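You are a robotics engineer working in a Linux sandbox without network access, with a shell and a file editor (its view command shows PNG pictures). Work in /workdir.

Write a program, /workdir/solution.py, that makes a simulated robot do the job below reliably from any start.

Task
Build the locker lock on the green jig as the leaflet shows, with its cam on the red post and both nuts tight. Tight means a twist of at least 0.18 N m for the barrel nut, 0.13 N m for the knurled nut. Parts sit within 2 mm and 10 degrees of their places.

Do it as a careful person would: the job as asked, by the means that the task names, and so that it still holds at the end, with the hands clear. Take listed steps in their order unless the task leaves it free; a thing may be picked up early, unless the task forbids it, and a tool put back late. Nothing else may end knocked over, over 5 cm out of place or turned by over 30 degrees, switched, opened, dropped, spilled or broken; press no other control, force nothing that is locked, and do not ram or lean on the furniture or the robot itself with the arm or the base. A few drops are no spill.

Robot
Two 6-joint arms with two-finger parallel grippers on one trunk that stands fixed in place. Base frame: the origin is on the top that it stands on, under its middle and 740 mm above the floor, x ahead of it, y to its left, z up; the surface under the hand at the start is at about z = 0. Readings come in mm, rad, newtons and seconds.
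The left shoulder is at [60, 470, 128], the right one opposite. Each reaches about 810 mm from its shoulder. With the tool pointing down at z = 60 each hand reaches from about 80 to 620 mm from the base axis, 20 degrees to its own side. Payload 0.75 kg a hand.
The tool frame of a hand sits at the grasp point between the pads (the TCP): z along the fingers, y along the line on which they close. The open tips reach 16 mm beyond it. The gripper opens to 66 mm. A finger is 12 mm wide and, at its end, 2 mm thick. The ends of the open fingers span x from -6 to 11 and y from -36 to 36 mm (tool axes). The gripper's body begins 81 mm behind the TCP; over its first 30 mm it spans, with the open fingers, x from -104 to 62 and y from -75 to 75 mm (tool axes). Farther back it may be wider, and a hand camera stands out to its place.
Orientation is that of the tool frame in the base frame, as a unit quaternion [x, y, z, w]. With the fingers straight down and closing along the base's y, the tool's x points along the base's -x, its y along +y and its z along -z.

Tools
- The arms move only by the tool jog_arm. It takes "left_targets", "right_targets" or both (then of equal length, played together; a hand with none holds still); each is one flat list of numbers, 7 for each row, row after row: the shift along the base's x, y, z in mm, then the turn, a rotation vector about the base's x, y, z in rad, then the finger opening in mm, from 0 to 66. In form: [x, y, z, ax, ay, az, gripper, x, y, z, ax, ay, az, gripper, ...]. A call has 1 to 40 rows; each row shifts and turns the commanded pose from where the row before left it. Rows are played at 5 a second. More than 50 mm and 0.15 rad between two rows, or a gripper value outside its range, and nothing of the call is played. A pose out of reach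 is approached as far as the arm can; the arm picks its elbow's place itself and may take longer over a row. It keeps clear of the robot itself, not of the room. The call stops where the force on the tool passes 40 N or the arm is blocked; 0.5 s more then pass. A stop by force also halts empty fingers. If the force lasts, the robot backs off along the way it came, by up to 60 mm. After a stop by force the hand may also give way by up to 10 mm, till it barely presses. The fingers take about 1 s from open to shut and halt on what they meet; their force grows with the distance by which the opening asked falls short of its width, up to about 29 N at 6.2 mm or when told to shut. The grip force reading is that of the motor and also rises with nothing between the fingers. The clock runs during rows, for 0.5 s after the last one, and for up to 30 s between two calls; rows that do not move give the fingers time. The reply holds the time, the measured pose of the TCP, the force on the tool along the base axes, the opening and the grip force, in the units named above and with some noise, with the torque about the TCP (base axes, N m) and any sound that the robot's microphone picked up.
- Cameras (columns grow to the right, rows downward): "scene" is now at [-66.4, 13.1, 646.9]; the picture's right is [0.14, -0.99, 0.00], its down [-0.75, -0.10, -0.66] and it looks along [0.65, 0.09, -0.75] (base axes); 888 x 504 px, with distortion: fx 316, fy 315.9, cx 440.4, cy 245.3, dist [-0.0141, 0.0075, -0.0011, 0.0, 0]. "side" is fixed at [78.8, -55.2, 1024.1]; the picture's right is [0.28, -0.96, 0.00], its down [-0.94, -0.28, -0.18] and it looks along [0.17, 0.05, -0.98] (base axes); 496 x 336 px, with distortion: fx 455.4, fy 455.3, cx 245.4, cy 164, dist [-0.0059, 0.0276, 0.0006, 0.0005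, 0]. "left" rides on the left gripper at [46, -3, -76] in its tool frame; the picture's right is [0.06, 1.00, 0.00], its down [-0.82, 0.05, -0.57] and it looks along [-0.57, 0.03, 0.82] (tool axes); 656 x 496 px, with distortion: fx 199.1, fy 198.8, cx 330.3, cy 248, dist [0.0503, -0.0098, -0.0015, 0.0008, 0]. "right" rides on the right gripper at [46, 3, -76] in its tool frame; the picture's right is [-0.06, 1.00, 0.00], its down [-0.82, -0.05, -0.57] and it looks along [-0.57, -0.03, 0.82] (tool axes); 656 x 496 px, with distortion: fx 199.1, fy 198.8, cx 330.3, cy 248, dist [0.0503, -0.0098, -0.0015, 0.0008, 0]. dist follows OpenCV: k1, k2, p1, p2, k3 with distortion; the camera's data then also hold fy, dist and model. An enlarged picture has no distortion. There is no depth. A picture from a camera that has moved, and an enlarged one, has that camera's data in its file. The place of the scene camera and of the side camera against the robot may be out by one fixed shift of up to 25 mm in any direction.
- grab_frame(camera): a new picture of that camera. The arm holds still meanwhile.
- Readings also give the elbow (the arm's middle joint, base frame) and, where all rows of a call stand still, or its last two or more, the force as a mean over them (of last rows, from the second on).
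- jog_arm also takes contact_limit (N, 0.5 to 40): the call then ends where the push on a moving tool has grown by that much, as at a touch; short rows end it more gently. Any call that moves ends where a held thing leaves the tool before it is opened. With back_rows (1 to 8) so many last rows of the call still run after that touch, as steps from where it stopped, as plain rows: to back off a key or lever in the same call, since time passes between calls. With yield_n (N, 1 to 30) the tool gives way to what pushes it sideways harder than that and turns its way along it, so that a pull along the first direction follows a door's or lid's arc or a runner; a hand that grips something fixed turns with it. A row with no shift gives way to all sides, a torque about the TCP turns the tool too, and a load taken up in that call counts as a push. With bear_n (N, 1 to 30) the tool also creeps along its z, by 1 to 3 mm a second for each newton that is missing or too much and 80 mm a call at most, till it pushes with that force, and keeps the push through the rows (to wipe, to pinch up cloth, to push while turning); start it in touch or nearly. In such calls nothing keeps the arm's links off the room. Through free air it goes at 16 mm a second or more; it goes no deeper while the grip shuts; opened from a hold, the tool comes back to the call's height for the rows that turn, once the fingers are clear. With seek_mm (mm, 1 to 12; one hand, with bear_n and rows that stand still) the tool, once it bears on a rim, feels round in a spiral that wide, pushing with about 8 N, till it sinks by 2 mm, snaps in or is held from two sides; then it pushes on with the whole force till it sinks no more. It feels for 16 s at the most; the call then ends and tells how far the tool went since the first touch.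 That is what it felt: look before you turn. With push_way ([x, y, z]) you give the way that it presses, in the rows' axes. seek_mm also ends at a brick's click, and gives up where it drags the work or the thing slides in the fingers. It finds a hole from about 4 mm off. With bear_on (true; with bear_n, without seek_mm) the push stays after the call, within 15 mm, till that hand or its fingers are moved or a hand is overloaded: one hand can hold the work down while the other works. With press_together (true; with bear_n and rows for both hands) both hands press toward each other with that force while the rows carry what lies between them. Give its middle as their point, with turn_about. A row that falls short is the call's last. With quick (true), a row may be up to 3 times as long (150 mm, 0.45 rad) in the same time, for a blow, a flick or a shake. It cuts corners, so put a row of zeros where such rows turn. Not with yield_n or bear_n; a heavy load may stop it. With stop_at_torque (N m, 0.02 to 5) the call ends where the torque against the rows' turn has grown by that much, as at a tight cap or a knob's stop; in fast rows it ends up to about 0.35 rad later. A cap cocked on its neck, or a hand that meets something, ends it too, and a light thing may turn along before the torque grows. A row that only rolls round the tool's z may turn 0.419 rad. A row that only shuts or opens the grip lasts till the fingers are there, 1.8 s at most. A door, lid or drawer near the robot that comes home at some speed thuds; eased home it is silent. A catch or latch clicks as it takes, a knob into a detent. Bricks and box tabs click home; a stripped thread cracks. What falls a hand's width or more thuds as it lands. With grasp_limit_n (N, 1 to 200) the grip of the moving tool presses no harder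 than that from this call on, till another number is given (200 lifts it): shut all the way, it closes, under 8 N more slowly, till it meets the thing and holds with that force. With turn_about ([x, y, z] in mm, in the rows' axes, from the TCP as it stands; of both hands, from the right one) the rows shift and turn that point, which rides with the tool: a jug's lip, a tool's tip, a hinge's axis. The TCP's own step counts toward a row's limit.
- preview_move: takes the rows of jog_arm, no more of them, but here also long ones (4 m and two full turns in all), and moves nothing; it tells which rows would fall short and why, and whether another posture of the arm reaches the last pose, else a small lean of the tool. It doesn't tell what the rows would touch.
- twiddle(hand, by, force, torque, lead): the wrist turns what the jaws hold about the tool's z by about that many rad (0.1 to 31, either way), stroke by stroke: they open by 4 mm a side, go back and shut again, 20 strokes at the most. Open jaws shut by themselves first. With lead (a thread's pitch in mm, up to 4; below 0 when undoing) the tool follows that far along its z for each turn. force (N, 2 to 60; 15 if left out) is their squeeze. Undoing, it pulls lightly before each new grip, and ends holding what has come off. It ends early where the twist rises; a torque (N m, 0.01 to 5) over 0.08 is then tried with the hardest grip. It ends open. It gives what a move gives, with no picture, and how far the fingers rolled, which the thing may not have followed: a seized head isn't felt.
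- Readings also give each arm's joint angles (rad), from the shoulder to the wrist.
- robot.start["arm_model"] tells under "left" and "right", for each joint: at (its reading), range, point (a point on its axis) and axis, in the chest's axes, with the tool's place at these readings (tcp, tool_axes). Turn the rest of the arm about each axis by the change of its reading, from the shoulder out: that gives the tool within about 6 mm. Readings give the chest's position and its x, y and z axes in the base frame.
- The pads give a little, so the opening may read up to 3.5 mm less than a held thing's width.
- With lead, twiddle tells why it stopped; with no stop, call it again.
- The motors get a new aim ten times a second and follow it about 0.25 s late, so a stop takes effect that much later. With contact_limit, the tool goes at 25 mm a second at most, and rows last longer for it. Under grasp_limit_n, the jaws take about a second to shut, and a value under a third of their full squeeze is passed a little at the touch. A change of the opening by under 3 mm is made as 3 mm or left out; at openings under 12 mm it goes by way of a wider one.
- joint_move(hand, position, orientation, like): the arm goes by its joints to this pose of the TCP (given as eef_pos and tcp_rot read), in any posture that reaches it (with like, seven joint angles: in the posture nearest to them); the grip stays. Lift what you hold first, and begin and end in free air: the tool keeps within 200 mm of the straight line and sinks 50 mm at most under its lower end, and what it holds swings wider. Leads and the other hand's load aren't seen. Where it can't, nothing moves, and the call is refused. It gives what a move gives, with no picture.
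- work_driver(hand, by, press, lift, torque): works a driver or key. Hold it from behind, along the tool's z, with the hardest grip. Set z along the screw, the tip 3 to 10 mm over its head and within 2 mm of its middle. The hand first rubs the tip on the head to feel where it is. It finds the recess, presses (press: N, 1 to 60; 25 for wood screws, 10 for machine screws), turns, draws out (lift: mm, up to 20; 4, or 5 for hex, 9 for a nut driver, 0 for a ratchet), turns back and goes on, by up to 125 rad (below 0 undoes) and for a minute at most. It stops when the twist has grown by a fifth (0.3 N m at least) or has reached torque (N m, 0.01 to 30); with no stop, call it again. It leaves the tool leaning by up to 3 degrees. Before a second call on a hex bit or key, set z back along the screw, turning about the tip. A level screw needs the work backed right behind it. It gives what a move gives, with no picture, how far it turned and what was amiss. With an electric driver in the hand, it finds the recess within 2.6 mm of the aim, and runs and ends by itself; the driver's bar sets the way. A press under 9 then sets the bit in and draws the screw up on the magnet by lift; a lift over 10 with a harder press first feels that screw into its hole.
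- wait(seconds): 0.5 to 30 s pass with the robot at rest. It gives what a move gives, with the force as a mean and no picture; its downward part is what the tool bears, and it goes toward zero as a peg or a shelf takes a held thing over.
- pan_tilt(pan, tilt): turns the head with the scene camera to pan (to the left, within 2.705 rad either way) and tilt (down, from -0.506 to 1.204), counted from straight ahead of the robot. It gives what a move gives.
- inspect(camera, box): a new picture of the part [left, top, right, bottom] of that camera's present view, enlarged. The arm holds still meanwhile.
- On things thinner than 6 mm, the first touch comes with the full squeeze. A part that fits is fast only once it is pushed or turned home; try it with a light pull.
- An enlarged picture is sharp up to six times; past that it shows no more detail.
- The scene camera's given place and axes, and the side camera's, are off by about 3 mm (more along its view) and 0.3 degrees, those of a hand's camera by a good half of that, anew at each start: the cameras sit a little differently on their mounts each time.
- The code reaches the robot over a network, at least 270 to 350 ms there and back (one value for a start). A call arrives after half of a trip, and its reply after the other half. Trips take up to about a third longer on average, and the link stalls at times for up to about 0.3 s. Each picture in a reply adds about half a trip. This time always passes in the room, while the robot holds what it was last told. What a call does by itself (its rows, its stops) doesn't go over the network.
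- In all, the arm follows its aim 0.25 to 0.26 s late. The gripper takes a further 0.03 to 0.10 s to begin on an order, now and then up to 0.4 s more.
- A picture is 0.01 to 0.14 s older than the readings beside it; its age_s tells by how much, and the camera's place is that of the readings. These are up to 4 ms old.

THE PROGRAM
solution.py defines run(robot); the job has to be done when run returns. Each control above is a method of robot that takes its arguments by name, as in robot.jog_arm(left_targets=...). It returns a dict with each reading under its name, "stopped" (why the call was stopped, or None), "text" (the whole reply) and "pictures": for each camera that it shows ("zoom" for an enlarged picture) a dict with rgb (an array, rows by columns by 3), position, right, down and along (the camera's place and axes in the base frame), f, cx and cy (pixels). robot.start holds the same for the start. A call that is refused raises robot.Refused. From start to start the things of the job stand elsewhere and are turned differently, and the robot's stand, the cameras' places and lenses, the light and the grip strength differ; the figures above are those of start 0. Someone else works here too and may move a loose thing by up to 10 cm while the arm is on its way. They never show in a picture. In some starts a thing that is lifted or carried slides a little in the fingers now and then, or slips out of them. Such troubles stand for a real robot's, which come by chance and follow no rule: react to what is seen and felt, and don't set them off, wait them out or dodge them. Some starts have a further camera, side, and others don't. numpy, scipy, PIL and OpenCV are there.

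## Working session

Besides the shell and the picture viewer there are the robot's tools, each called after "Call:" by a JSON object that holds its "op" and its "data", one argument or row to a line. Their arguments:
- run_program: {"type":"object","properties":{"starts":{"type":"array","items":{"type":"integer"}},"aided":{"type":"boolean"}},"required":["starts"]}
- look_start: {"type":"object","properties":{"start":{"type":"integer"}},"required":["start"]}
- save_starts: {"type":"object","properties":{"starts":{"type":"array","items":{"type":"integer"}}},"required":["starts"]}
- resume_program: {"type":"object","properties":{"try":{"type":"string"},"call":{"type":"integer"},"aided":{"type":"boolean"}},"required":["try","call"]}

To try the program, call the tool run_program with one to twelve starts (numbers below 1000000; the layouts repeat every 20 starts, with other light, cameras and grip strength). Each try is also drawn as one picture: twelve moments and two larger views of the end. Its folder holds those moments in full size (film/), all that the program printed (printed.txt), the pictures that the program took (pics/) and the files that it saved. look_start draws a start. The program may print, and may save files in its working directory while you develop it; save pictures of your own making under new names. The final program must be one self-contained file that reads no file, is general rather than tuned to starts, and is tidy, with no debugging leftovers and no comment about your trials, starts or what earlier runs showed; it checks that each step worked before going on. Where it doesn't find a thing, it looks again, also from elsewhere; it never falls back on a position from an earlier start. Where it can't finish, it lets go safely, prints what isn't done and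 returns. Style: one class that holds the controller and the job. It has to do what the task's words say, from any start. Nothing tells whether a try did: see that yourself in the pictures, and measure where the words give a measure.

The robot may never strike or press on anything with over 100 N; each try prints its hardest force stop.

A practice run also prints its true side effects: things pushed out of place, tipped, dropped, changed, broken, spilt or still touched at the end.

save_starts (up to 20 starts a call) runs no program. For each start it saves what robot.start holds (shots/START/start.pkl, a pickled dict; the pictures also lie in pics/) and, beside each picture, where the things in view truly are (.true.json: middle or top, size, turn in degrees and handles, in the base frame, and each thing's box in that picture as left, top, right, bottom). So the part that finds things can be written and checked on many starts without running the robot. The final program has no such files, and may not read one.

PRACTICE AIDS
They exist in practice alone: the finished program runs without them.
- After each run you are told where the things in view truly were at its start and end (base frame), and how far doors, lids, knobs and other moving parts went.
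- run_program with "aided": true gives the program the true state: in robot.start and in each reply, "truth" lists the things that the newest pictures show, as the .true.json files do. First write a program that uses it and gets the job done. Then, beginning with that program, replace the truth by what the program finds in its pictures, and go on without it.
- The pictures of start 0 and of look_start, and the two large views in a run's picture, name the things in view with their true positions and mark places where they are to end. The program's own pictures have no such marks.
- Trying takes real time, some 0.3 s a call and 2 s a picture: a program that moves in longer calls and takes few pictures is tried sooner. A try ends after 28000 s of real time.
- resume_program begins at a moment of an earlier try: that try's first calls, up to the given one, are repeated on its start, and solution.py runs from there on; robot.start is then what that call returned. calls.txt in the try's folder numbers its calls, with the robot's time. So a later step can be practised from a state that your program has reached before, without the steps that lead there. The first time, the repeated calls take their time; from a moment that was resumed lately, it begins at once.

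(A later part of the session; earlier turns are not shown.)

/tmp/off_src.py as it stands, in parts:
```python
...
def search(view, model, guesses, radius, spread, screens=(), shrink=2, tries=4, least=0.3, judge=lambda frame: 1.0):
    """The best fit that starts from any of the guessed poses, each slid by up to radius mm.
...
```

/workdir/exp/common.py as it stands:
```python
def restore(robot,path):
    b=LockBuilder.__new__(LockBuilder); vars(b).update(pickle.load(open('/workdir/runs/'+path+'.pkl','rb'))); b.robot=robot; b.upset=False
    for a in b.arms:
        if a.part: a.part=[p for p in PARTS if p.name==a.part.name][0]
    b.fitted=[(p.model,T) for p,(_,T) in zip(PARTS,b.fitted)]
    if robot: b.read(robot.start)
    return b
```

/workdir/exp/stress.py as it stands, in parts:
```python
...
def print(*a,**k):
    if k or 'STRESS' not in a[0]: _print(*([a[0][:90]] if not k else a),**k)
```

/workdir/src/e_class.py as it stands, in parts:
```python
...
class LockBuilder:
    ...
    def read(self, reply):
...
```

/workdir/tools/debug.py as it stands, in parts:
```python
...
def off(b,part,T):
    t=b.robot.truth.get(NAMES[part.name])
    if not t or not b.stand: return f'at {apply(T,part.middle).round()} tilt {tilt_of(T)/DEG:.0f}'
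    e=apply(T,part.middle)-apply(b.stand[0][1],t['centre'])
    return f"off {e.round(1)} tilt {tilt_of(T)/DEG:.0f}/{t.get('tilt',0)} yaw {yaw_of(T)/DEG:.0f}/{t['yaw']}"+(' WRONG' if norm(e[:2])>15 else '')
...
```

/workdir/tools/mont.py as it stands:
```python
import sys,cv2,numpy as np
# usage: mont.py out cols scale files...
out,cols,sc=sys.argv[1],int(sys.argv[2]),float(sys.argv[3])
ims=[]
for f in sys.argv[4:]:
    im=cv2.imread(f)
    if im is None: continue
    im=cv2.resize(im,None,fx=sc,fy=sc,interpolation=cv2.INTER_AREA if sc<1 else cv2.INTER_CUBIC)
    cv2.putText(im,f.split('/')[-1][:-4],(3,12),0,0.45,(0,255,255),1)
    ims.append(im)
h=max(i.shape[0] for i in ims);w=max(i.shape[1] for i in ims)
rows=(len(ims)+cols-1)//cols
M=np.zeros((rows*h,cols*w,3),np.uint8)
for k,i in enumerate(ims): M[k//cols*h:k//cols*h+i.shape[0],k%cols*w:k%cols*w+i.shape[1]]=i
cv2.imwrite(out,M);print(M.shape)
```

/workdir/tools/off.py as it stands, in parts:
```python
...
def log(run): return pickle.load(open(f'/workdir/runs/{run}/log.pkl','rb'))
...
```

View /tmp/m.jpg

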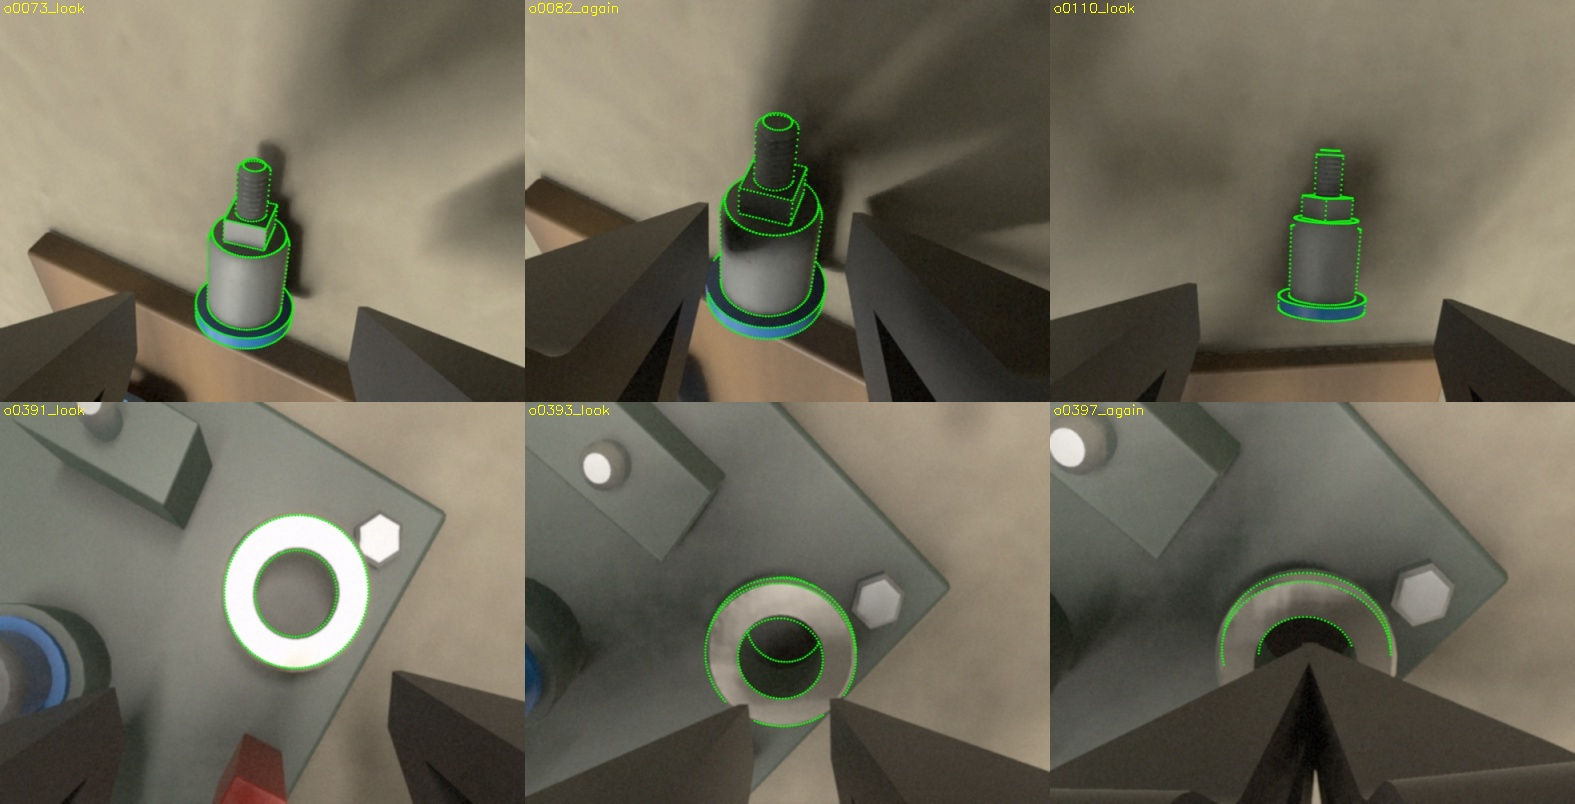

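```bash
cd /workdir; grep -h "  sink" runs/02[456]_*/debug.txt | awk '{print $NF}' | python -c "
import sys,numpy as np
a=np.array([float(x) for x in sys.stdin if x.strip().replace('.','').replace('-','').isdigit()]); print(len(a),np.percentile(a,[1,10,50,90,95,99,99.5,100]))"; grep "  sink" runs/02[456]_*/debug.txt | awk '$NF+0>11' | cut -c1-170 | head -20; grep -h "passed its limit" runs/02[3456]_*/debug.txt | grep SAID | cut -c1-120;  grep -l "passed its limit" runs/02[3456]_*/debug.txt
```

```text
3303 [-2.9   -0.6    2.7    6.08   7.7   11.4   13.847 29.3  ]
runs/024_start0/debug.txt:[386]   sink [-1.  4.  0.  0.  0.  0.] [-0.09  0.63  2.91  0.75  0.51  0.34] 12.60
runs/024_start0/debug.txt:[460]   sink [-1.  4.  0.  0.  0.  0.] [-0.17  0.44  5.67  0.37 -0.5   0.11] 12.40
runs/024_start4/debug.txt:[600]   sink [ -5.   5.   0.   0.  -3. -11.] [-0.62 -0.01  0.38  0.27  0.33 -0.27] 13.00
runs/024_start4/debug.txt:[876]   sink [-2.  6.  0.  0.  2.  0.] [-0.92  1.03  5.17  0.39  0.11 -0.26] 11.30
runs/024_start4/debug.txt:[930]   sink [ -3.   6.   0.   0.  -7. -10.] [ 0.11  1.28  1.29  0.2  -0.22 -0.36] 14.30
runs/024_start4/debug.txt:[944]   sink [ 1.  6.  0.  0. -4.  0.] [ 0.35 -0.16  4.5   0.17 -0.19  0.01] 12.50
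runs/024_start4/debug.txt:[945]   sink [ 1.  9.  0.  0. -4.  0.] [ 0.44 -0.16  4.5   0.17 -0.2   0.01] 15.30
runs/024_start9/debug.txt:[91]   sink [ 0. 11.  0.  0.  0.  0.] [ 1.29 -0.05  4.85  0.59 -0.67  0.16] 21.80
runs/024_start9/debug.txt:[92]   sink [ 0. 11.  0.  0.  0.  0.] [ 1.4   0.02  4.75  0.6  -0.62  0.2 ] 20.80
runs/024_start9/debug.txt:[93]   sink [ 4. 15.  0.  0. -5.  0.] [ 1.99  0.06  4.64  0.52 -0.67  0.23] 29.30
runs/024_start9/debug.txt:[171]   sink [0. 6. 0. 0. 0. 0.] [ 0.26 -0.66 11.74 -0.06 -0.27  0.12] 11.90
runs/025_start14/debug.txt:[256]   sink [  0.   7.   0. -25.  -2.  29.] [-1.   -0.06  4.46 -1.05  0.95 -0.28] 11.40
runs/025_start14/debug.txt:[257]   sink [  0.   9.   0. -24.   0.  27.] [-0.5  -1.47  4.69 -1.38  0.27 -0.12] 13.30
runs/025_start14/debug.txt:[285]   sink [-1.  7.  0.  0. -4.  0.] [-0.76 -0.27  7.69 -0.23 -0.19  0.38] 14.40
runs/025_start15/debug.txt:[328]   sink [-1.  7.  0.  0.  0.  0.] [-0.34 -0.75 12.07 -0.39 -0.34 -0.17] 13.70
runs/025_start4/debug.txt:[206]   sink [-2. 10.  0.  0.  4.  0.] [-0.79 -1.61  2.92 -0.08  0.22  0.51] 11.10
runs/025_start4/debug.txt:[233]   sink [ 0.  7.  0.  0. -2.  0.] [-0.07 -1.86  3.48  0.69  0.35 -0.04] 11.10
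runs/025_start4/debug.txt:[256]   sink [ 0.  5.  0.  0. -5.  0.] [-0.12  0.2   1.5   0.42 -0.59  0.24] 11.30
runs/025_start4/debug.txt:[257]   sink [ 0.  5.  0.  0. -4.  0.] [-0.13  0.11  1.41  0.43 -0.64  0.34] 12.00
runs/025_start4/debug.txt:[258]   sink [ 0.  5.  0.  0. -4.  0.] [-0.12 -0.11  1.38  0.43 -0.7   0.4 ] 13.50
[567] SAID stopped in row 3 (left hand): the force on the tool passed its limit at 40 N (the readings are from after the
[595] SAID stopped in row 6 (left hand): the force on the tool passed its limit at 46 N (the readings are from after the
[599] SAID stopped in row 6 (left hand): the force on the tool passed its limit at 49 N (the readings are from after the
[603] SAID stopped in row 6 (left hand): the force on the tool passed its limit at 49 N (the readings are from after the
[607] SAID stopped in row 6 (left hand): the force on the tool passed its limit at 46 N (the readings are from after the
[611] SAID stopped in row 6 (left hand): the force on the tool passed its limit at 47 N (the readings are from after the
[615] SAID stopped in row 6 (left hand): the force on the tool passed its limit at 47 N (the readings are from after the
[619] SAID stopped in row 6 (left hand): the force on the tool passed its limit at 52 N (the readings are from after the
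[623] SAID stopped in row 6 (left hand): the force on the tool passed its limit at 46 N (the readings are from after the
[627] SAID stopped in row 6 (left hand): the force on the tool passed its limit at 47 N (the readings are from after the
[631] SAID stopped in row 6 (left hand): the force on the tool passed its limit at 45 N (the readings are from after the
[635] SAID stopped in row 6 (left hand): the force on the tool passed its limit at 50 N (the readings are from after the
[639] SAID stopped in row 6 (left hand): the force on the tool passed its limit at 43 N (the readings are from after the
[643] SAID stopped in row 6 (left hand): the force on the tool passed its limit at 47 N (the readings are from after the
[647] SAID stopped in row 6 (left hand): the force on the tool passed its limit at 45 N (the readings are from after the
[323] SAID stopped in row 6 (right hand): the force on the tool passed its limit at 44 N (the readings are from after th
[424] SAID stopped in row 6 (right hand): the force on the tool passed its limit at 43 N (the readings are from after th
[433] SAID stopped in row 6 (right hand): the force on the tool passed its limit at 48 N (the readings are from after th
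[442] SAID stopped in row 6 (right hand): the force on the tool passed its limit at 46 N (the readings are from after th
[451] SAID stopped in row 6 (right hand): the force on the tool passed its limit at 47 N (the readings are from after th
[460] SAID stopped in row 6 (right hand): the force on the tool passed its limit at 49 N (the readings are from after th
[469] SAID stopped in row 6 (right hand): the force on the tool passed its limit at 47 N (the readings are from after th
[478] SAID stopped in row 6 (right hand): the force on the tool passed its limit at 49 N (the readings are from after th
[487] SAID stopped in row 6 (right hand): the force on the tool passed its limit at 48 N (the readings are from after th
[496] SAID stopped in row 6 (right hand): the force on the tool passed its limit at 48 N (the readings are from after th
[505] SAID stopped in row 6 (right hand): the force on the tool passed its limit at 48 N (the readings are from after th
[514] SAID stopped in row 6 (right hand): the force on the tool passed its limit at 47 N (the readings are from after th
[523] SAID stopped in row 6 (right hand): the force on the tool passed its limit at 46 N (the readings are from after th
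[532] SAID stopped in row 6 (right hand): the force on the tool passed its limit at 46 N (the readings are from after th
[228] SAID stopped in row 3 (right hand): the force on the tool passed its limit at 40 N (the readings are from after th
[91] SAID stopped in row 1 (left hand): the force on the tool passed its limit at 40 N (the readings are from after the 
[401] SAID stopped in row 10 (right hand): the force on the tool passed its limit at 40 N (the readings are from after t
runs/024_start4/debug.txt
runs/025_start12/debug.txt
runs/025_start14/debug.txt
runs/025_start15/debug.txt
runs/025_start7/debug.txt
runs/026_start29/debug.txt
```

```bash
cd /workdir; tools/g 026_start34 390 700 | grep -v "PREVIEW\|found [^d]\|found door\|DUMP" | cut -c1-200
```

```text
[390] again drive washer 0.87 [-0.7 -221.4 60.1] yaw 84.3 lean [0.3 -0.1] [-0.1 -0.0 0.4 -0.0 0.3 0.0]
[391] STRESS DROP drive washer [26.99 2.3 72.3] yaw 90.1 lean [-0.3 0.2]
[393] TROUBLE STRESS drive washer
[398] search lock drive washer 0.65 0.0 [-1.6 0.6 49.4] yaw -4.0 lean [0. -0.] off [-27.9 8.7 41.5] tilt 0/0 yaw -4/-63.0 WRONG
[400] search lock drive washer 0.57 0.1 [-0.3 -1.3 48.4] yaw 1.8 lean [0. 0.] off [-26.6 6.8 40.5] tilt 0/0 yaw 2/-63.0 WRONG
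[415] found drive washer 0.40 off [-25.9 -159.9 15.3] tilt 31/0 yaw 76/-63.0 WRONG
[420] plan drive washer right 1.94 open 35 pitch 0.0 tool [-7.7 -162.9 33.7] yaw 147.8 lean [-25.1 15.8] 
[424] look drive washer 0.33 like 0.7 rest 21.3 [-2.4 -164.7 39.0] yaw 53.9 lean [-0.1 0.] [-3.2 3.6 15.6] off [-28.7 -156.6 31.1] tilt 0/0 yaw 54/-63.0 WRONG
[424] TROUBLE the drive washer is not where it was
[432] search lock drive washer 0.62 0.0 [-1.6 0.2 49.4] yaw 67.9 lean [0. -0.] off [-27.9 8.3 41.5] tilt 0/0 yaw 68/-63.0 WRONG
[434] search lock drive washer 0.60 0.1 [-0.3 -1.3 48.2] yaw 93.3 lean [0. 0.] off [-26.6 6.7 40.2] tilt 0/0 yaw 93/-63.0 WRONG
[449] found drive washer 0.00 NOTHING
[465] found drive washer 0.38 off [-3.7 1.9 0.1] tilt 0/0 yaw 90/-63.0
[465] plan drive washer right 26.86 open 0 pitch 51.5 tool [31.8 -18.2 23.1] yaw 135.0 lean [31.7 -31.7] [22.6 -22.6 0.]
[469] look drive washer 0.72 like 0.9 rest 0.0 [21.8 -9.3 8.0] yaw 28.1 lean [-0. -0.1] [-0.6 -3.0 0.0] off [-4.4 -1.2 0.1] tilt 0/0 yaw 28/-63.0
[469] plan drive washer right 23.85 open 0 pitch 51.5 tool [31.1 -21.3 23.2] yaw 135.0 lean [31.7 -31.7] [29.5 -12.2 0.]
[471] again drive washer 0.88 [21.5 -8.9 8.1] yaw 28.1 lean [-0. -0.1] [-0.2 0.3 0.0 0.0 -0.0 -0.]
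[478] plan drive washer right 10.57 open 0 pitch 20.0 tool [42.5 -20.2 22.8] yaw -0.0 lean [13.9 -13.9] [22.6 -22.6 0.]
[480] look drive washer 0.68 like 1.0 rest -0.3 [22.2 -9.0 7.6] yaw 27.7 lean [-0. -0.] [-17.0 7.2 -0.5] off [-4. -1. -0.3] tilt 0/0 yaw 28/-63.0
[480] plan drive washer right 23.04 open 0 pitch 37.2 tool [32.8 -21.6 20.1] yaw -90.0 lean [24.5 -24.5] [29.5 -12.2 0.]
[482] look drive washer 0.79 like 1.0 rest -0.1 [21.9 -9.5 7.8] yaw 117.2 lean [0. -0.] [-0.2 -0.5 0.2] off [-4.3 -1.5 -0.1] tilt 0/0 yaw 117/-63.0
[482] plan drive washer right 21.14 open 0 pitch 37.2 tool [32.5 -22.1 20.3] yaw -90.0 lean [24.5 -24.5] [29.5 -12.2 0.]
[484] again drive washer 0.77 [21.9 -9.1 8.1] yaw 117.3 lean [0. 0.] [0.0 0.4 0.3 -0.0 -0.0 0.1]
[490] plan drive washer right 11.22 open 0 pitch 20.0 tool [43.0 -22. 22.6] yaw -0.0 lean [-0. -19.6] [22.6 -22.6 0.]
[492] look drive washer 0.16 like 0.0 rest -4.7 [45.8 0.0 16.2] yaw 144.5 lean [-0. 0.] [6.1 16.5 8.0] off [19.6 5.2 8.3] tilt 0/0 yaw 145/-63.0 WRONG
[492] TROUBLE the drive washer is not where it was
[497] search lock drive washer 0.59 0.0 [-1.5 0.2 49.6] yaw 88.3 lean [0. -0.] off [-27.8 5.3 41.7] tilt 0/0 yaw 88/-63.0 WRONG
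[499] search lock drive washer 0.56 0.1 [-0.2 -1.5 48.5] yaw 19.7 lean [0. 0.] off [-26.5 3.5 40.6] tilt 0/0 yaw 20/-63.0 WRONG
[514] found drive washer 0.00 NOTHING
[530] found drive washer 0.40 off [-3.2 2.4 0.1] tilt 0/0 yaw 135/-63.0
[530] plan drive washer right 30.33 open 0 pitch 51.5 tool [32.3 -14.7 23.1] yaw 135.0 lean [31.7 -31.7] [22.6 -22.6 0.]
[534] look drive washer 0.74 like 0.9 rest -0.0 [22.3 -6.1 8.1] yaw 27.0 lean [-0. -0.1] [-0.6 -3.5 0.1] off [-3.9 -1.1 0.2] tilt 0/0 yaw 27/-63.0
[534] plan drive washer right 25.73 open 0 pitch 51.5 tool [31.6 -18.2 23.3] yaw 135.0 lean [31.7 -31.7] [22.6 -22.6 0.]
[536] again drive washer 0.82 [22.2 -5.9 8.0] yaw 27.0 lean [-0. -0.1] [-0.0 0.2 -0.1 -0.0 0.0 0.]
[545] plan drive washer right 11.21 open 0 pitch 0.0 tool [39.5 -29.2 23.5] yaw -90.0 lean [0. 0.] [22.6 -22.6 0.]
[548] look drive washer 0.72 like 1.0 rest -0.0 [22.3 -6.1 8.0] yaw 27.7 lean [0. 0.1] [-13.5 13.4 -0.] off [-3.9 -1. 0.1] tilt 0/0 yaw 28/-63.0
[548] plan drive washer right 34.92 open 0 pitch 51.5 tool [36.2 -15.4 21.5] yaw 90.0 lean [31.7 -31.7] [22.6 -22.6 0.]
[551] look drive washer 0.77 like 0.9 rest 0.0 [22.4 -5.9 8.3] yaw 27.4 lean [-0.1 -0.1] [0.1 0.1 0.3] off [-3.7 -0.8 0.4] tilt 0/0 yaw 27/-63.0
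[551] plan drive washer right 28.70 open 0 pitch 51.5 tool [36.4 -15.2 21.8] yaw 90.0 lean [31.7 -31.7] [22.6 -22.6 0.]
[553] again drive washer 0.73 [22.6 -6.2 8.7] yaw 26.3 lean [-0.1 -0.1] [0.1 -0.2 0.3 0. 0. -1.0]
[560] plan drive washer right 8.93 open 0 pitch 20.0 tool [39.4 -23.6 23.4] yaw -0.0 lean [13.9 -13.9] [22.6 -22.6 0.]
[562] look drive washer 0.73 like 1.0 rest 0.2 [22.6 -6.0 8.2] yaw 117.0 lean [0. 0.] [-13.5 13.7 -0.4] off [-3.5 -0.9 0.3] tilt 0/0 yaw 117/-63.0
[562] plan drive washer right 30.15 open 0 pitch 51.5 tool [32. -18.0 23.4] yaw 135.0 lean [31.7 -31.7] [22.6 -22.6 0.]
[564] look drive washer 0.75 like 0.9 rest -0.0 [22.3 -6.0 8.3] yaw 116.7 lean [0. -0.1] [-0.3 0.0 0.0] off [-3.9 -0.9 0.4] tilt 0/0 yaw 117/-63.0
[564] plan drive washer right 25.71 open 0 pitch 51.4 tool [31.6 -18.0 23.5] yaw 135.0 lean [31.7 -31.7] [22.6 -22.6 0.]
[566] again drive washer 0.82 [22.2 -5.6 8.2] yaw 116.7 lean [0. -0.1] [-0.0 0.4 -0.1 -0.0 0.0 0.0]
[572] plan drive washer right 11.54 open 0 pitch 0.0 tool [39.5 -28.8 23.7] yaw -90.0 lean [-0. 0.] [22.6 -22.6 0.]
[575] look drive washer 0.72 like 1.0 rest -0.3 [22.3 -6.0 7.7] yaw 27.4 lean [0. 0.1] [-13.4 13.0 -0.5] off [-3.8 -1. -0.2] tilt 0/0 yaw 27/-63.0
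[575] plan drive washer right 34.98 open 0 pitch 51.6 tool [36.3 -15.4 21.1] yaw 90.0 lean [31.7 -31.7] [22.6 -22.6 0.]
[578] look drive washer 0.78 like 0.9 rest -0.1 [22.2 -6.0 8.1] yaw 116.4 lean [-0. -0.1] [-0.1 0.0 0.4] off [-3.9 -0.9 0.2] tilt 0/0 yaw 116/-63.0
[578] plan drive washer right 28.43 open 0 pitch 51.5 tool [36.1 -15.3 21.6] yaw 90.0 lean [31.7 -31.7] [22.6 -22.6 0.]
[580] again drive washer 0.71 [22.5 -6.1 8.4] yaw 116.5 lean [-0. -0.1] [0.2 -0.1 0.2 -0.0 -0.0 0.1]
[587] plan drive washer right 9.06 open 0 pitch 20.0 tool [39.3 -23.6 23.1] yaw -0.0 lean [13.9 -13.9] [22.6 -22.6 0.]
[589] look drive washer 0.71 like 0.9 rest 0.1 [22.6 -5.8 8.2] yaw 27.2 lean [0. 0.] [-13.4 13.9 -0.1] off [-3.6 -0.7 0.3] tilt 0/0 yaw 27/-63.0
[589] plan drive washer right 30.31 open 0 pitch 51.5 tool [31.9 -17.8 23.3] yaw 135.0 lean [31.7 -31.7] [22.6 -22.6 0.]
[591] look drive washer 0.76 like 0.9 rest -0.2 [22.3 -5.5 8.1] yaw 116.3 lean [0. -0.1] [-0.2 0.2 -0.0] off [-3.8 -0.5 0.2] tilt 0/0 yaw 116/-63.0
[591] plan drive washer right 25.99 open 0 pitch 51.4 tool [31.7 -17.5 23.3] yaw 135.0 lean [31.7 -31.7] [22.6 -22.6 0.]
[593] again drive washer 0.84 [21.9 -5.4 8.1] yaw 116.3 lean [0. -0.1] [-0.3 0.1 -0.0 -0. -0. -0.]
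[599] TROUBLE the drive washer does not come into the open
[602] plan drive washer right 10.01 open 0 pitch 19.9 tool [38.7 -22.9 22.7] yaw -0.0 lean [13.9 -13.9] [22.6 -22.6 0.]
[604] look drive washer 0.71 like 0.9 rest -0.1 [22.4 -5.4 8.0] yaw 27.5 lean [0. -0.] [-13.0 13.5 -0.0] off [-3.7 -0.4 0.1] tilt 0/0 yaw 28/-63.0
[604] plan drive washer right 33.51 open 0 pitch 51.5 tool [29.0 -14.7 21.5] yaw 90.0 lean [31.7 -31.7] [22.6 -22.6 0.]
[606] look drive washer 0.78 like 0.9 rest -0.1 [22.3 -5.6 8.3] yaw 27.3 lean [-0.1 -0.] [-0.1 -0.2 0.2] off [-3.8 -0.6 0.4] tilt 0/0 yaw 27/-63.0
[606] plan drive washer right 29.16 open 0 pitch 51.5 tool [36.2 -14.9 21.8] yaw 90.0 lean [31.7 -31.7] [22.6 -22.6 0.]
[608] again drive washer 0.76 [22.3 -5.9 8.1] yaw 26.6 lean [-0.1 -0.] [0. -0.2 -0.2 -0.0 -0.0 -0.6]
[618] plan drive washer right 9.32 open 0 pitch 20.1 tool [39.1 -23.3 22.7] yaw -0.0 lean [13.9 -13.9] [22.6 -22.6 0.]
[620] look drive washer 0.72 like 0.9 rest -0.1 [22.3 -5.7 8.2] yaw 27.6 lean [0. 0.] [-13.5 13.7 0.1] off [-3.8 -0.6 0.3] tilt 0/0 yaw 28/-63.0
[620] plan drive washer right 30.60 open 0 pitch 51.5 tool [31.7 -17.7 23.3] yaw 135.0 lean [31.7 -31.7] [22.6 -22.6 0.]
[622] look drive washer 0.75 like 0.9 rest -0.2 [22.2 -5.7 8.3] yaw 27.7 lean [-0. -0.1] [-0.1 -0.0 0.1] off [-4. -0.6 0.4] tilt 0/0 yaw 28/-63.0
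[622] plan drive washer right 25.94 open 0 pitch 51.5 tool [31.5 -17.7 23.4] yaw 135.0 lean [31.7 -31.7] [22.6 -22.6 0.]
[624] again drive washer 0.80 [22.0 -5.6 8.0] yaw 27.7 lean [-0. -0.1] [-0.1 0.1 -0.3 -0.0 0.0 0.]
[632] plan drive washer right 11.54 open 0 pitch 0.0 tool [39.3 -28.8 23.4] yaw -90.0 lean [0. 0.] [22.6 -22.6 0.]
[635] look drive washer 0.72 like 1.0 rest -0.1 [22.3 -5.7 7.8] yaw 117.2 lean [-0. 0.1] [-13.3 13.4 -0.1] off [-3.9 -0.7 -0.1] tilt 0/0 yaw 117/-63.0
[635] plan drive washer right 35.66 open 0 pitch 51.6 tool [36.2 -15.0 21.3] yaw 90.0 lean [31.7 -31.7] [22.6 -22.6 0.]
[638] look drive washer 0.77 like 0.9 rest -0.2 [22.3 -5.5 8.3] yaw 27.6 lean [-0.1 -0.1] [-0.0 0.2 0.5] off [-3.9 -0.4 0.4] tilt 0/0 yaw 28/-63.0
[638] plan drive washer right 29.53 open 0 pitch 51.5 tool [36.2 -14.8 21.8] yaw 90.0 lean [31.7 -31.7] [22.6 -22.6 0.]
[640] again drive washer 0.71 [22.3 -5.5 8.2] yaw 27.0 lean [-0.1 -0.1] [0. 0.0 -0.1 -0.0 -0.0 -0.5]
[647] plan drive washer right 9.49 open 0 pitch 20.0 tool [39.0 -22.9 22.9] yaw -0.0 lean [13.9 -13.9] [22.6 -22.6 0.]
[649] look drive washer 0.71 like 0.9 rest -0.2 [22.3 -5.4 8.2] yaw 27.6 lean [-0. -0.] [-13.5 13.6 -0.0] off [-3.8 -1.3 0.3] tilt 0/0 yaw 28/-63.0
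[649] plan drive washer right 30.75 open 0 pitch 51.5 tool [31.7 -17.4 23.3] yaw 135.0 lean [31.7 -31.7] [22.6 -22.6 0.]
[651] look drive washer 0.76 like 0.9 rest -0.0 [22.5 -5.5 8.3] yaw 27.1 lean [-0.1 -0.1] [0.1 -0.1 0.1] off [-3.6 -1.5 0.4] tilt 0/0 yaw 27/-63.0
[651] plan drive washer right 25.77 open 0 pitch 51.5 tool [31.9 -17.6 23.4] yaw 135.0 lean [31.7 -31.7] [22.6 -22.6 0.]
[653] again drive washer 0.81 [22.1 -5.3 8.0] yaw 27.1 lean [-0. -0.1] [-0.4 0.2 -0.2 -0.0 0.0 0.]
[661] plan drive washer right 11.83 open 0 pitch 0.0 tool [39.3 -28.5 23.5] yaw -90.0 lean [0. 0.] [22.6 -22.6 0.]
[664] look drive washer 0.73 like 0.9 rest -0.2 [22.7 -4.0 7.8] yaw 28.5 lean [0. 0.1] [-12.9 14.8 -0.2] off [-4.4 -0.9 -0.2] tilt 0/0 yaw 28/-62.0
[664] plan drive washer right 40.98 open 0 pitch 51.5 tool [32.0 -16.0 22.9] yaw 135.0 lean [31.7 -31.7] [22.6 -22.6 0.]
[667] look drive washer 0.76 like 0.9 rest 0.0 [22.9 -4.0 8.3] yaw 27.8 lean [-0. -0.1] [0.2 0. 0.5] off [-4.2 -0.9 0.4] tilt 0/0 yaw 28/-62.0
[667] plan drive washer right 33.10 open 0 pitch 51.5 tool [32.2 -16.0 23.4] yaw 135.0 lean [31.7 -31.7] [22.6 -22.6 0.]
[669] again drive washer 0.80 [22.6 -3.8 8.3] yaw 27.8 lean [-0. -0.1] [-0.2 0.2 0.0 -0.0 0.0 0.]
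[676] TROUBLE the drive washer does not come into the open
[679] plan drive washer right 9.95 open 0 pitch 20.0 tool [39.4 -21.3 23.0] yaw -0.0 lean [13.9 -13.9] [22.6 -22.6 0.]
[681] look drive washer 0.74 like 0.9 rest -0.2 [22.6 -3.9 8.2] yaw 118.0 lean [0. 0.] [-13.5 13.5 -0.1] off [-4.5 -0.8 0.3] tilt 0/0 yaw 118/-62.0
[681] plan drive washer right 38.04 open 0 pitch 51.5 tool [31.9 -15.9 23.4] yaw 135.0 lean [31.7 -31.7] [22.6 -22.6 0.]
[683] look drive washer 0.75 like 0.9 rest -0.2 [22.6 -3.7 7.9] yaw 117.1 lean [0. -0.1] [0.0 0.1 -0.2] off [-4.5 -0.6 0.] tilt 0/0 yaw 117/-62.0
[683] plan drive washer right 33.58 open 0 pitch 51.4 tool [32.0 -15.7 23.1] yaw 135.0 lean [31.7 -31.7] [22.6 -22.6 0.]
[685] again drive washer 0.81 [22.4 -3.8 8.1] yaw 117.2 lean [0. -0.1] [-0.2 -0.1 0.1 -0.0 0.0 0.0]
[692] plan drive washer right 12.85 open 0 pitch 37.1 tool [36.2 -25.0 23.5] yaw 180.0 lean [24.5 -24.5] [22.6 -22.6 0.]
[694] look drive washer 0.83 like 0.9 rest 0.0 [22.9 -4.0 8.1] yaw 27.8 lean [-0. -0.] [-13.0 13.3 0.0] off [-4.3 -1. 0.2] tilt 0/0 yaw 28/-62.0
[694] plan drive washer right 33.88 open 0 pitch 51.5 tool [32.2 -16.0 23.3] yaw 135.0 lean [31.7 -31.7] [22.6 -22.6 0.]
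[696] look drive washer 0.76 like 0.9 rest -0.1 [22.7 -3.9 8.2] yaw 28.5 lean [0. -0.1] [-0.1 0.1 0.0] off [-4.4 -0.8 0.3] tilt 0/0 yaw 28/-62.0
[696] plan drive washer right 33.29 open 0 pitch 51.5 tool [32.1 -15.9 23.3] yaw 135.0 lean [31.7 -31.7] [22.6 -22.6 0.]
[698] again drive washer 0.85 [22.4 -3.8 7.9] yaw 28.5 lean [0. -0.1] [-0.3 0.1 -0.2 -0.0 0. 0.]
```

```bash
cd /workdir; tools/g 026_start34 469 478 a | cut -c1-200; tools/g 026_start34 536 560 a | cut -c1-200; cd runs/026_start34;  python ../../tools/mont.py /tmp/m.jpg 3 0.8 o0469_look.jpg o0471_again.jpg o0480_look.jpg o0484_again.jpg o0492_look.jpg o0553_again.jpg
```

```text
[469] look drive washer 0.72 like 0.9 rest 0.0 [21.8 -9.3 8.0] yaw 28.1 lean [-0. -0.1] [-0.6 -3.0 0.0] off [-4.4 -1.2 0.1] tilt 0/0 yaw 28/-63.0
[469] plan drive washer right 23.85 open 0 pitch 51.5 tool [31.1 -21.3 23.2] yaw 135.0 lean [31.7 -31.7] [29.5 -12.2 0.]
[470] glide 4 [0.27 -0.8 -0.6 -0.0 -0.1 0.2] [-0. -2. 4. 0. -2. -1.]
[471] again drive washer 0.88 [21.5 -8.9 8.1] yaw 28.1 lean [-0. -0.1] [-0.2 0.3 0.0 0.0 -0.0 -0.]
[472] steer [21. -4. 0. 0. -22. 16.] [-1. -1. 1. -2. -6. 0.] [1.24 -0.3 -0.6 -0.5 -1.0 -0.2]
[473] steer [2. 0. 0. 0. 2. 0.] [-1. -0. -0. -1. -2. 0.] [0.55 -0.2 -0.7 -0.5 -1.0 -0.0]
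[474] sink [1. 11. 0. 21. 5. -16.] [1.01 0.1 4.1 0.4 -0.5 0.0] 3.20
[475] sink [1. 5. 0. 0. 0. 0.] [0.62 0.4 3.9 0.4 -0.3 -0.0] 6.20
[476] sink [0. 7. 0. 0. 0. 0.] [0.5 0.8 3.95 0.5 -0.3 -0.0] 6.70
[477] glide 11 [-2.66 1.2 1.8 0.0 -0.2 0.6] [-1. -1. 4. 1. -1. -1.]
[478] glide 6 [0.52 -0.9 -1.5 -0.2 0.0 0.0] [-1. -1. 4. 2. -1. -1.]
[478] plan drive washer right 10.57 open 0 pitch 20.0 tool [42.5 -20.2 22.8] yaw -0.0 lean [13.9 -13.9] [22.6 -22.6 0.]
[478] travel right 1 0.31 10.52
[536] again drive washer 0.82 [22.2 -5.9 8.0] yaw 27.0 lean [-0. -0.1] [-0.0 0.2 -0.1 -0.0 0.0 0.]
[537] steer [19. -2. 0. 0. -15. 0.] [-3. 1. 0. -5. 3. 4.] [0.57 -1.5 -0.8 -0.3 -0.6 0.2]
[538] steer [4. -3. 0. 0. -7. 0.] [-4. 3. -1. -1. 7. -0.] [0.65 -1.1 -0.4 -0.2 -0.7 0.2]
[539] steer [4. -2. 0. 0. -5. 0.] [-2. 2. -1. -0. 2. -1.] [0.69 -0.5 -0.4 -0.2 -0.9 0.2]
[540] sink [3. 9. 0. 18. 2. 0.] [0.73 1.2 5.7 0.1 -0.3 -0.3] 4.20
[541] sink [-2. 8. 0. 0. 5. 0.] [0.09 0.9 4.0 0.2 -0.1 -0.1] 4.30
[542] sink [-2. 5. 0. 0. 4. 0.] [0.29 0.9 3.9 0.3 0.0 -0.1] 4.90
[543] sink [-1. 7. 0. 0. 3. 0.] [0.27 1.3 3.8 0.4 0.0 -0.2] 6.20
[544] glide 12 [-7.12 1.7 1.9 0.2 0.2 1.] [0. -2. 3. 3. -2. -2.]
[545] glide 6 [1.63 0.0 -0.3 -0.1 -0.2 0.1] [0. -2. 4. 3. -3. -2.]
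[545] plan drive washer right 11.21 open 0 pitch 0.0 tool [39.5 -29.2 23.5] yaw -90.0 lean [0. 0.] [22.6 -22.6 0.]
[545] travel right 1 0.01 11.15
[547] glide 53 [0.73 0.1 -0.0 0.2 -0.1 0.1] [0. -2. 4. 3. -2. -1.]
[548] look drive washer 0.72 like 1.0 rest -0.0 [22.3 -6.1 8.0] yaw 27.7 lean [0. 0.1] [-13.5 13.4 -0.] off [-3.9 -1. 0.1] tilt 0/0 yaw 28/-63.0
[548] plan drive washer right 34.92 open 0 pitch 51.5 tool [36.2 -15.4 21.5] yaw 90.0 lean [31.7 -31.7] [22.6 -22.6 0.]
[548] travel right 1 0.05 9.81
[550] glide 46 [0.29 0.2 -2.3 -0.3 0.1 -0.1] [0. -3. 4. 4. -2. -2.]
[551] look drive washer 0.77 like 0.9 rest 0.0 [22.4 -5.9 8.3] yaw 27.4 lean [-0.1 -0.1] [0.1 0.1 0.3] off [-3.7 -0.8 0.4] tilt 0/0 yaw 27/-63.0
[551] plan drive washer right 28.70 open 0 pitch 51.5 tool [36.4 -15.2 21.8] yaw 90.0 lean [31.7 -31.7] [22.6 -22.6 0.]
[552] glide 4 [0.5 -0.23 -0.3 0. -0.1 -0.1] [0. -3. 4. 4. -1. -2.]
[553] again drive washer 0.73 [22.6 -6.2 8.7] yaw 26.3 lean [-0.1 -0.1] [0.1 -0.2 0.3 0. 0. -1.0]
[554] steer [11. 5. 0. 18. 0. 24.] [-3. 0. 1. 3. -2. -8.] [1.06 -0.3 -0.0 -0.1 1.2 -0.0]
[555] steer [2. 0. 0. 0. 0. 0.] [1. -0. 0. 0. -4. 4.] [0.46 0.4 -0.3 -0.2 1.1 -0.1]
[556] sink [6. 3. 0. 0. -5. 0.] [1.18 0.0 3.5 -0.2 0.8 -0.0] 4.40
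[557] sink [2. 5. 0. 0. 0. 0.] [0.84 1.2 3.6 -0.1 0.8 -0.2] 5.40
[558] sink [-1. 8. 0. 0. 6. 0.] [0.37 0.8 3.4 -0.0 1.3 -0.2] 6.20
[559] glide 11 [-1.69 0.5 1.8 -0.1 -0.2 0.3] [0. -2. 3. 4. -1. -2.]
[560] glide 6 [0.35 -0.1 -0.2 -0.2 0.0 0.0] [0. -2. 4. 4. -1. -3.]
[560] plan drive washer right 8.93 open 0 pitch 20.0 tool [39.4 -23.6 23.4] yaw -0.0 lean [13.9 -13.9] [22.6 -22.6 0.]
[560] travel right 1 0.19 12.25
(804, 1575, 3)
```

View /tmp/m.jpg

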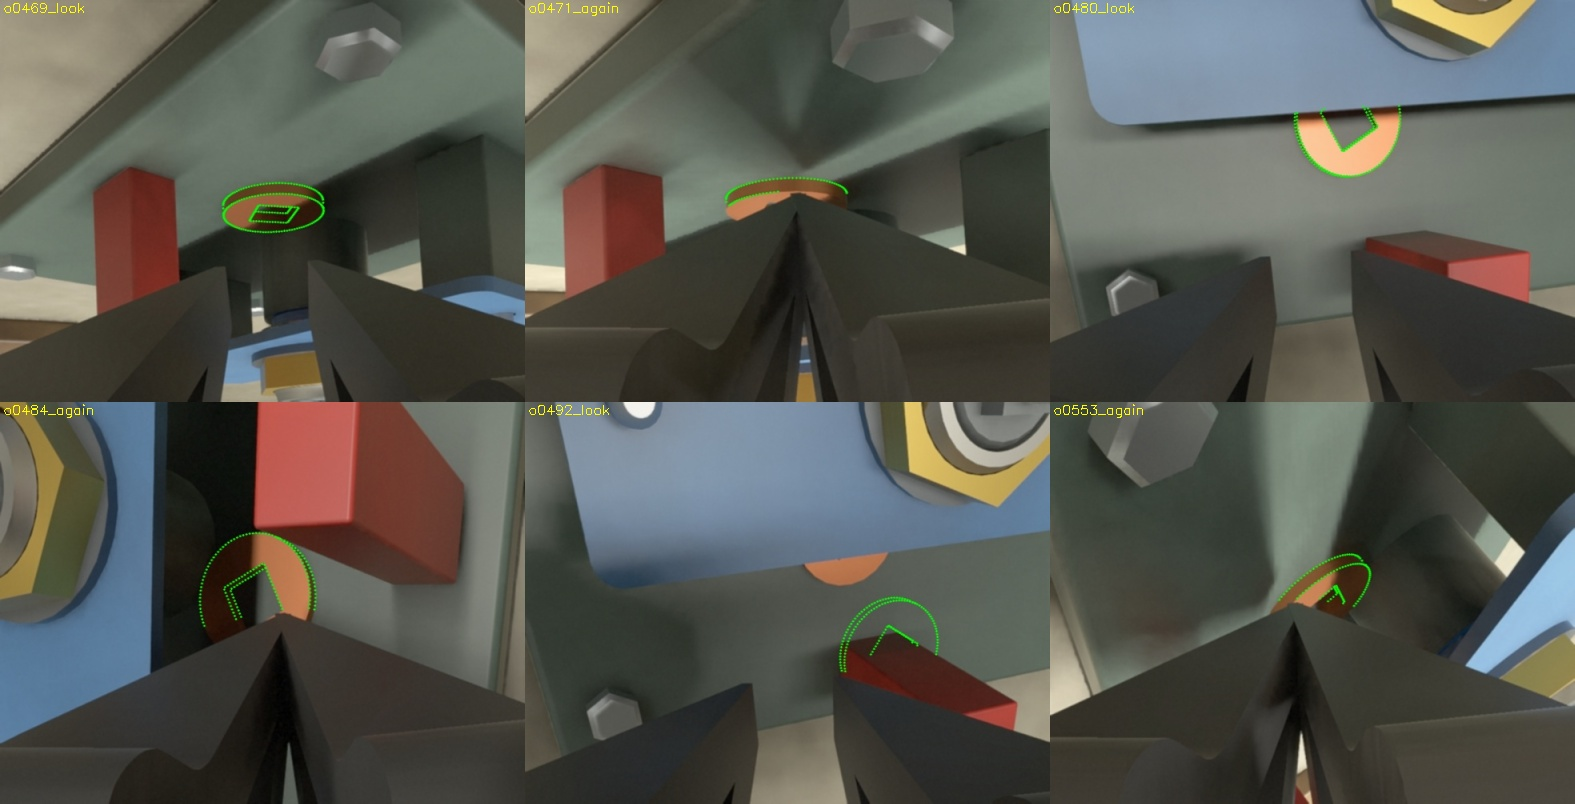

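```bash
cd /workdir; cat > tools/drags.py <<'E'
import re,glob,sys,numpy as np
np.set_printoptions(suppress=True,precision=0,linewidth=200)
def V(s): return np.array(s.split(),float)
for f in sorted(glob.glob(f'/workdir/runs/{sys.argv[1]}/debug.txt')):
    plan=None; start=None; sink=None; n=0
    for l in open(f):
        m=re.match(r'\[(\d+)\] plan (.*) (left|right) ([\d.]+) open 0 pitch \S+ tool \[(.*?)\] yaw (\S+) lean \[(.*?)\] \[(.*?)\]',l)
        if m and sink is None: plan=m; continue
        if ' plan ' in l and sink is None: plan=None
        m=re.match(r'\[(\d+)\] (look|again) (.*?) ([\d.]+) .*?\[(.*?)\] yaw',l)
        if m and plan:
            if sink is None: start=V(m[5])
            else:
                s=V(plan[8]); lean=np.radians(V(plan[7])); n+=1
                if n<7: print(f[14:25],plan[1],plan[2],'at',start,'lean %.0f'%np.degrees(np.arcsin(min(1,np.hypot(*lean)))),'pull %.2f'%(lean@s[:2]/np.hypot(*s[:2])),'stall',sink,'want',s[:2],'got',(V(m[5])-start)[:2] if float(m[4])>.4 else '?')
                sink=None; plan=None
        m=re.match(r'\[\d+\]   sink \[.*?\] \[(.*?)\]',l)
        if m and plan: sink=V(m[1])[2]
E
python tools/drags.py '02[456]_*'
```

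```text
024_start1/ 63 knurled nut at [-15. -25.   8.] lean 0 pull 0.00 stall 2.7 want [-30.  12.] got [0. 1.]
024_start1/ 77 knurled nut at [-16. -25.   9.] lean 0 pull 0.00 stall 1.45 want [-30.  12.] got [1. 0.]
024_start1/ 89 knurled nut at [-16. -24.   9.] lean 0 pull 0.00 stall 2.13 want [-30.  12.] got [-10.   4.]
024_start4/ 198 barrel at [-37. 303.   7.] lean 20 pull 0.00 stall 0.43 want [32.  0.] got [30. -1.]
024_start4/ 402 barrel at [ -7. 302.   6.] lean 20 pull 0.13 stall -1.41 want [30. 12.] got [2. 1.]
024_start4/ 591 barrel at [ -6. 302.   6.] lean 20 pull -0.13 stall 0.38 want [30. 12.] got [2. 2.]
024_start4/ 709 barrel at [ -5. 303.   6.] lean 20 pull -0.13 stall -0.6 want [30. 12.] got [3. 2.]
025_start12 253 plug at [-62. -75.   9.] lean 20 pull 0.00 stall 5.25 want [ -0. -32.] got [ -1. -27.]
025_start12 313 plug at [ -63. -102.   10.] lean 0 pull 0.00 stall 1.06 want [-12. -30.] got [ -1. -23.]
025_start12 359 plug at [ -63. -125.   10.] lean 0 pull 0.00 stall 5.16 want [-12. -30.] got [ -8. -28.]
025_start12 386 plug at [ -72. -153.   10.] lean 0 pull 0.00 stall 5.0 want [ -8. -18.] got [ -6. -16.]
025_start14 69 knurled nut at [ 22. -21.   8.] lean 0 pull 0.00 stall 2.88 want [ 30. -12.] got [19. -6.]
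025_start18 63 plug at [-58.  76.  10.] lean 0 pull 0.00 stall 4.89 want [23. 23.] got [-1.  4.]
025_start18 75 plug at [-58.  78.  10.] lean 0 pull 0.00 stall 4.88 want [ 0. 20.] got [-0. 11.]
025_start18 259 door plate at [-73. -19.   1.] lean 0 pull 0.00 stall 0.59 want [-14.  14.] got [-8. 11.]
025_start4/ 172 plug at [-69. 145.  11.] lean 0 pull 0.00 stall 3.61 want [-20.   0.] got [-6.  3.]
025_start4/ 198 plug at [-76. 147.  11.] lean 0 pull 0.00 stall 3.01 want [-18.   8.] got [3. 3.]
025_start4/ 227 plug at [-74. 149.  11.] lean 0 pull 0.00 stall 3.84 want [-18.   8.] got [-6. 12.]
025_start4/ 448 barrel at [-65. 218.  17.] lean 0 pull 0.00 stall 0.05 want [-32.   0.] got [-29.  -0.]
025_start4/ 459 barrel at [-94. 217.  17.] lean 0 pull 0.00 stall 0.13 want [ 8. 18.] got ?
025_start5/ 116 plug at [39. 37. 18.] lean 0 pull 0.00 stall 4.05 want [30. 12.] got ?
025_start5/ 175 plug at [66. 43. 17.] lean 0 pull 0.00 stall 4.55 want [32.  0.] got [ 8. -1.]
025_start5/ 192 plug at [74. 43. 15.] lean 0 pull 0.00 stall 4.07 want [32.  0.] got [ 6. -0.]
025_start5/ 210 plug at [80. 42.  9.] lean 0 pull 0.00 stall 2.79 want [30. 12.] got [6. 1.]
025_start7/ 149 barrel at [25. -2. 21.] lean 0 pull 0.00 stall 3.98 want [ 12. -30.] got [  7. -17.]
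025_start7/ 162 barrel at [ 33. -21.  25.] lean 0 pull 0.00 stall 0.75 want [ 23. -23.] got [ 19. -19.]
025_start7/ 174 barrel at [ 52. -40.  25.] lean 0 pull 0.00 stall 0.46 want [32.  0.] got [25.  1.]
025_start7/ 187 barrel at [ 77. -39.  19.] lean 0 pull 0.00 stall 10.36 want [20.  0.] got [13.  5.]
025_start7/ 207 barrel at [ 90. -34.  17.] lean 0 pull 0.00 stall 0.46 want [20.  0.] got ?
026_start13 193 door plate at [-58.  40.   4.] lean 0 pull 0.00 stall -0.69 want [-32.   0.] got [-13.  -1.]
026_start13 214 door plate at [-71.  39.  -1.] lean 0 pull 0.00 stall 0.3 want [-14.  14.] got [-7.  9.]
026_start13 467 drive washer at [23.  4.  8.] lean 51 pull 0.78 stall 4.3 want [23. 23.] got ?
026_start13 519 drive washer at [23.  5.  8.] lean 51 pull 0.78 stall 3.97 want [23. 23.] got [-0. -0.]
026_start13 532 drive washer at [23.  4.  8.] lean 51 pull 0.78 stall 2.5 want [23. 23.] got [ 0. -3.]
026_start13 547 drive washer at [24.  1.  8.] lean 51 pull 0.78 stall 1.75 want [23. 23.] got ?
026_start25 432 drive washer at [31.  6.  8.] lean 37 pull 0.60 stall 3.31 want [23. 23.] got [-0. -2.]
026_start25 445 drive washer at [31.  5.  8.] lean 51 pull 0.72 stall 4.04 want [12. 30.] got [ 0. -0.]
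026_start25 455 drive washer at [31.  4.  7.] lean 37 pull 0.56 stall 4.32 want [12. 30.] got [2. 7.]
026_start25 468 drive washer at [33. 12.  8.] lean 37 pull 0.60 stall 4.06 want [23. 23.] got [ 1. -1.]
026_start25 481 drive washer at [33. 11.  8.] lean 37 pull 0.60 stall 1.48 want [23. 23.] got [21. 23.]
026_start29 320 barrel at [25. 13. 11.] lean 20 pull 0.32 stall 8.8 want [ 30. -12.] got [-3. -0.]
026_start29 380 barrel at [22. 17. 25.] lean 0 pull 0.00 stall -2.13 want [23. 23.] got [19. 21.]
026_start29 395 barrel at [41. 38. 25.] lean 0 pull 0.00 stall 0.17 want [23. 23.] got [0. 4.]
026_start34 68 knurled nut at [ 22. -21.   8.] lean 0 pull 0.00 stall 3.35 want [ 30. -12.] got [20. -7.]
026_start34 469 drive washer at [22. -9.  8.] lean 51 pull 0.72 stall 3.95 want [ 30. -12.] got [ 1. -0.]
026_start34 482 drive washer at [22. -9.  8.] lean 37 pull 0.56 stall 3.09 want [ 30. -12.] got ?
026_start34 534 drive washer at [22. -6.  8.] lean 51 pull 0.78 stall 3.8 want [ 23. -23.] got [ 0. -0.]
026_start34 551 drive washer at [23. -6.  9.] lean 51 pull 0.78 stall 3.49 want [ 23. -23.] got [0. 0.]
026_start34 564 drive washer at [22. -6.  8.] lean 51 pull 0.78 stall 4.04 want [ 23. -23.] got [ 0. -0.]
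026_start35 118 plug at [ 30. -13.  19.] lean 20 pull 0.34 stall 3.14 want [ 23. -23.] got [-2. -1.]
026_start35 135 plug at [ 29. -15.  18.] lean 20 pull -0.00 stall 4.4 want [ 23. -23.] got ?
026_start36 473 cam at [  26. -172.   11.] lean 0 pull 0.00 stall 3.14 want [20.  0.] got [17.  4.]
026_start37 473 door plate at [34. 77. 10.] lean 0 pull 0.00 stall 0.46 want [20.  0.] got [12. -2.]
```

```bash
cd /workdir; cat > /tmp/sl.py <<'E'
exec(open('/workdir/tools/off.py').read())
import re
tot=0
for d in sorted(glob.glob('/workdir/runs/0[12][0-9]_start*')):
    run=os.path.basename(d)
    if run<'019': continue
    try: L=log(run)
    except Exception as e: continue
    tot+=1
    for i,l in enumerate(L):
        if l[0]=='jog_arm' and l[2].get('stopped') and 'left the tool' in l[2]['stopped']:
            h='left' if 'left_targets' in l[1] else 'right'
            rows=np.array(l[1][h+'_targets']).reshape(-1,7)
            if rows[:,6].max()>0: continue
            j=i
            while j>0 and 'grasp_limit_n' not in L[j][1]: j-=1
            p0=np.array(L[j][2][h+'_eef_pos']); p=np.array(l[2][h+'_eef_pos'])
            plug=None
            for m in L[::-1]:
                t=[x for x in (m[2].get('truth') or []) if isinstance(x,dict) and x['name']=='locker plug']
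                if t: plug=np.array(t[0]['centre']); break
            print(run,i,'w %.0f'%L[j][2][h+'_grip_width'],'calls after',i-j,'dt %.1f'%(l[2]['clock']-L[j][2]['clock']),re.search(r'row \d+',l[2]['stopped'])[0],'of',len(rows),'from pick',(p-p0).round(),'to lock',None if plug is None else (p-plug).round())
print(tot)
E
python /tmp/sl.py
```

```text
019_start16 461 w 21 calls after 2 dt 14.7 row 38 of 38 from pick [-6. 12.  1.] to lock [-7. 16. 26.]
021_start12 212 w 43 calls after 1 dt 2.9 row 8 of 8 from pick [ 0. -0. 41.] to lock [-43. 243.  29.]
021_start3 241 w 43 calls after 3 dt 5.8 row 7 of 10 from pick [   2. -187.   50.] to lock [-31.  26.  37.]
021_start9 241 w 30 calls after 3 dt 6.7 row 11 of 13 from pick [129. 105.  62.] to lock [31.  9. 51.]
024_start2 170 w 43 calls after 5 dt 8.8 row 4 of 4 from pick [  76. -207.   48.] to lock [ 3. -7. 36.]
024_start7 360 w 18 calls after 1 dt 2.6 row 6 of 8 from pick [ 1.  1. 36.] to lock [ -68. -261.   25.]
024_start9 97 w 15 calls after 3 dt 7.9 row 11 of 23 from pick [58. 22. 40.] to lock [ 57. 356.  14.]
025_start13 2026 w 20 calls after 14 dt 15.4 row 1 of 1 from pick [-12.  -3.   0.] to lock [-11.  -2.  28.]
025_start15 257 w 21 calls after 5 dt 7.4 row 5 of 5 from pick [-59.   3.  43.] to lock [-38. 338.  51.]
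025_start3 364 w 43 calls after 3 dt 6.3 row 9 of 13 from pick [  11. -174.   58.] to lock [-19.  35.  46.]
025_start7 564 w 18 calls after 1 dt 3.3 row 7 of 9 from pick [13.  1. 39.] to lock [ -58. -212.   19.]
026_start13 250 w 43 calls after 5 dt 8.0 row 4 of 4 from pick [ 74. -46.  65.] to lock [ 1. -1. 35.]
026_start24 195 w 21 calls after 1 dt 2.4 row 6 of 8 from pick [ 2. -1. 34.] to lock [-27. 305.  15.]
026_start24 310 w 43 calls after 6 dt 6.9 row 7 of 10 from pick [  -8. -168.   48.] to lock [-30.  43.  37.]
43
```

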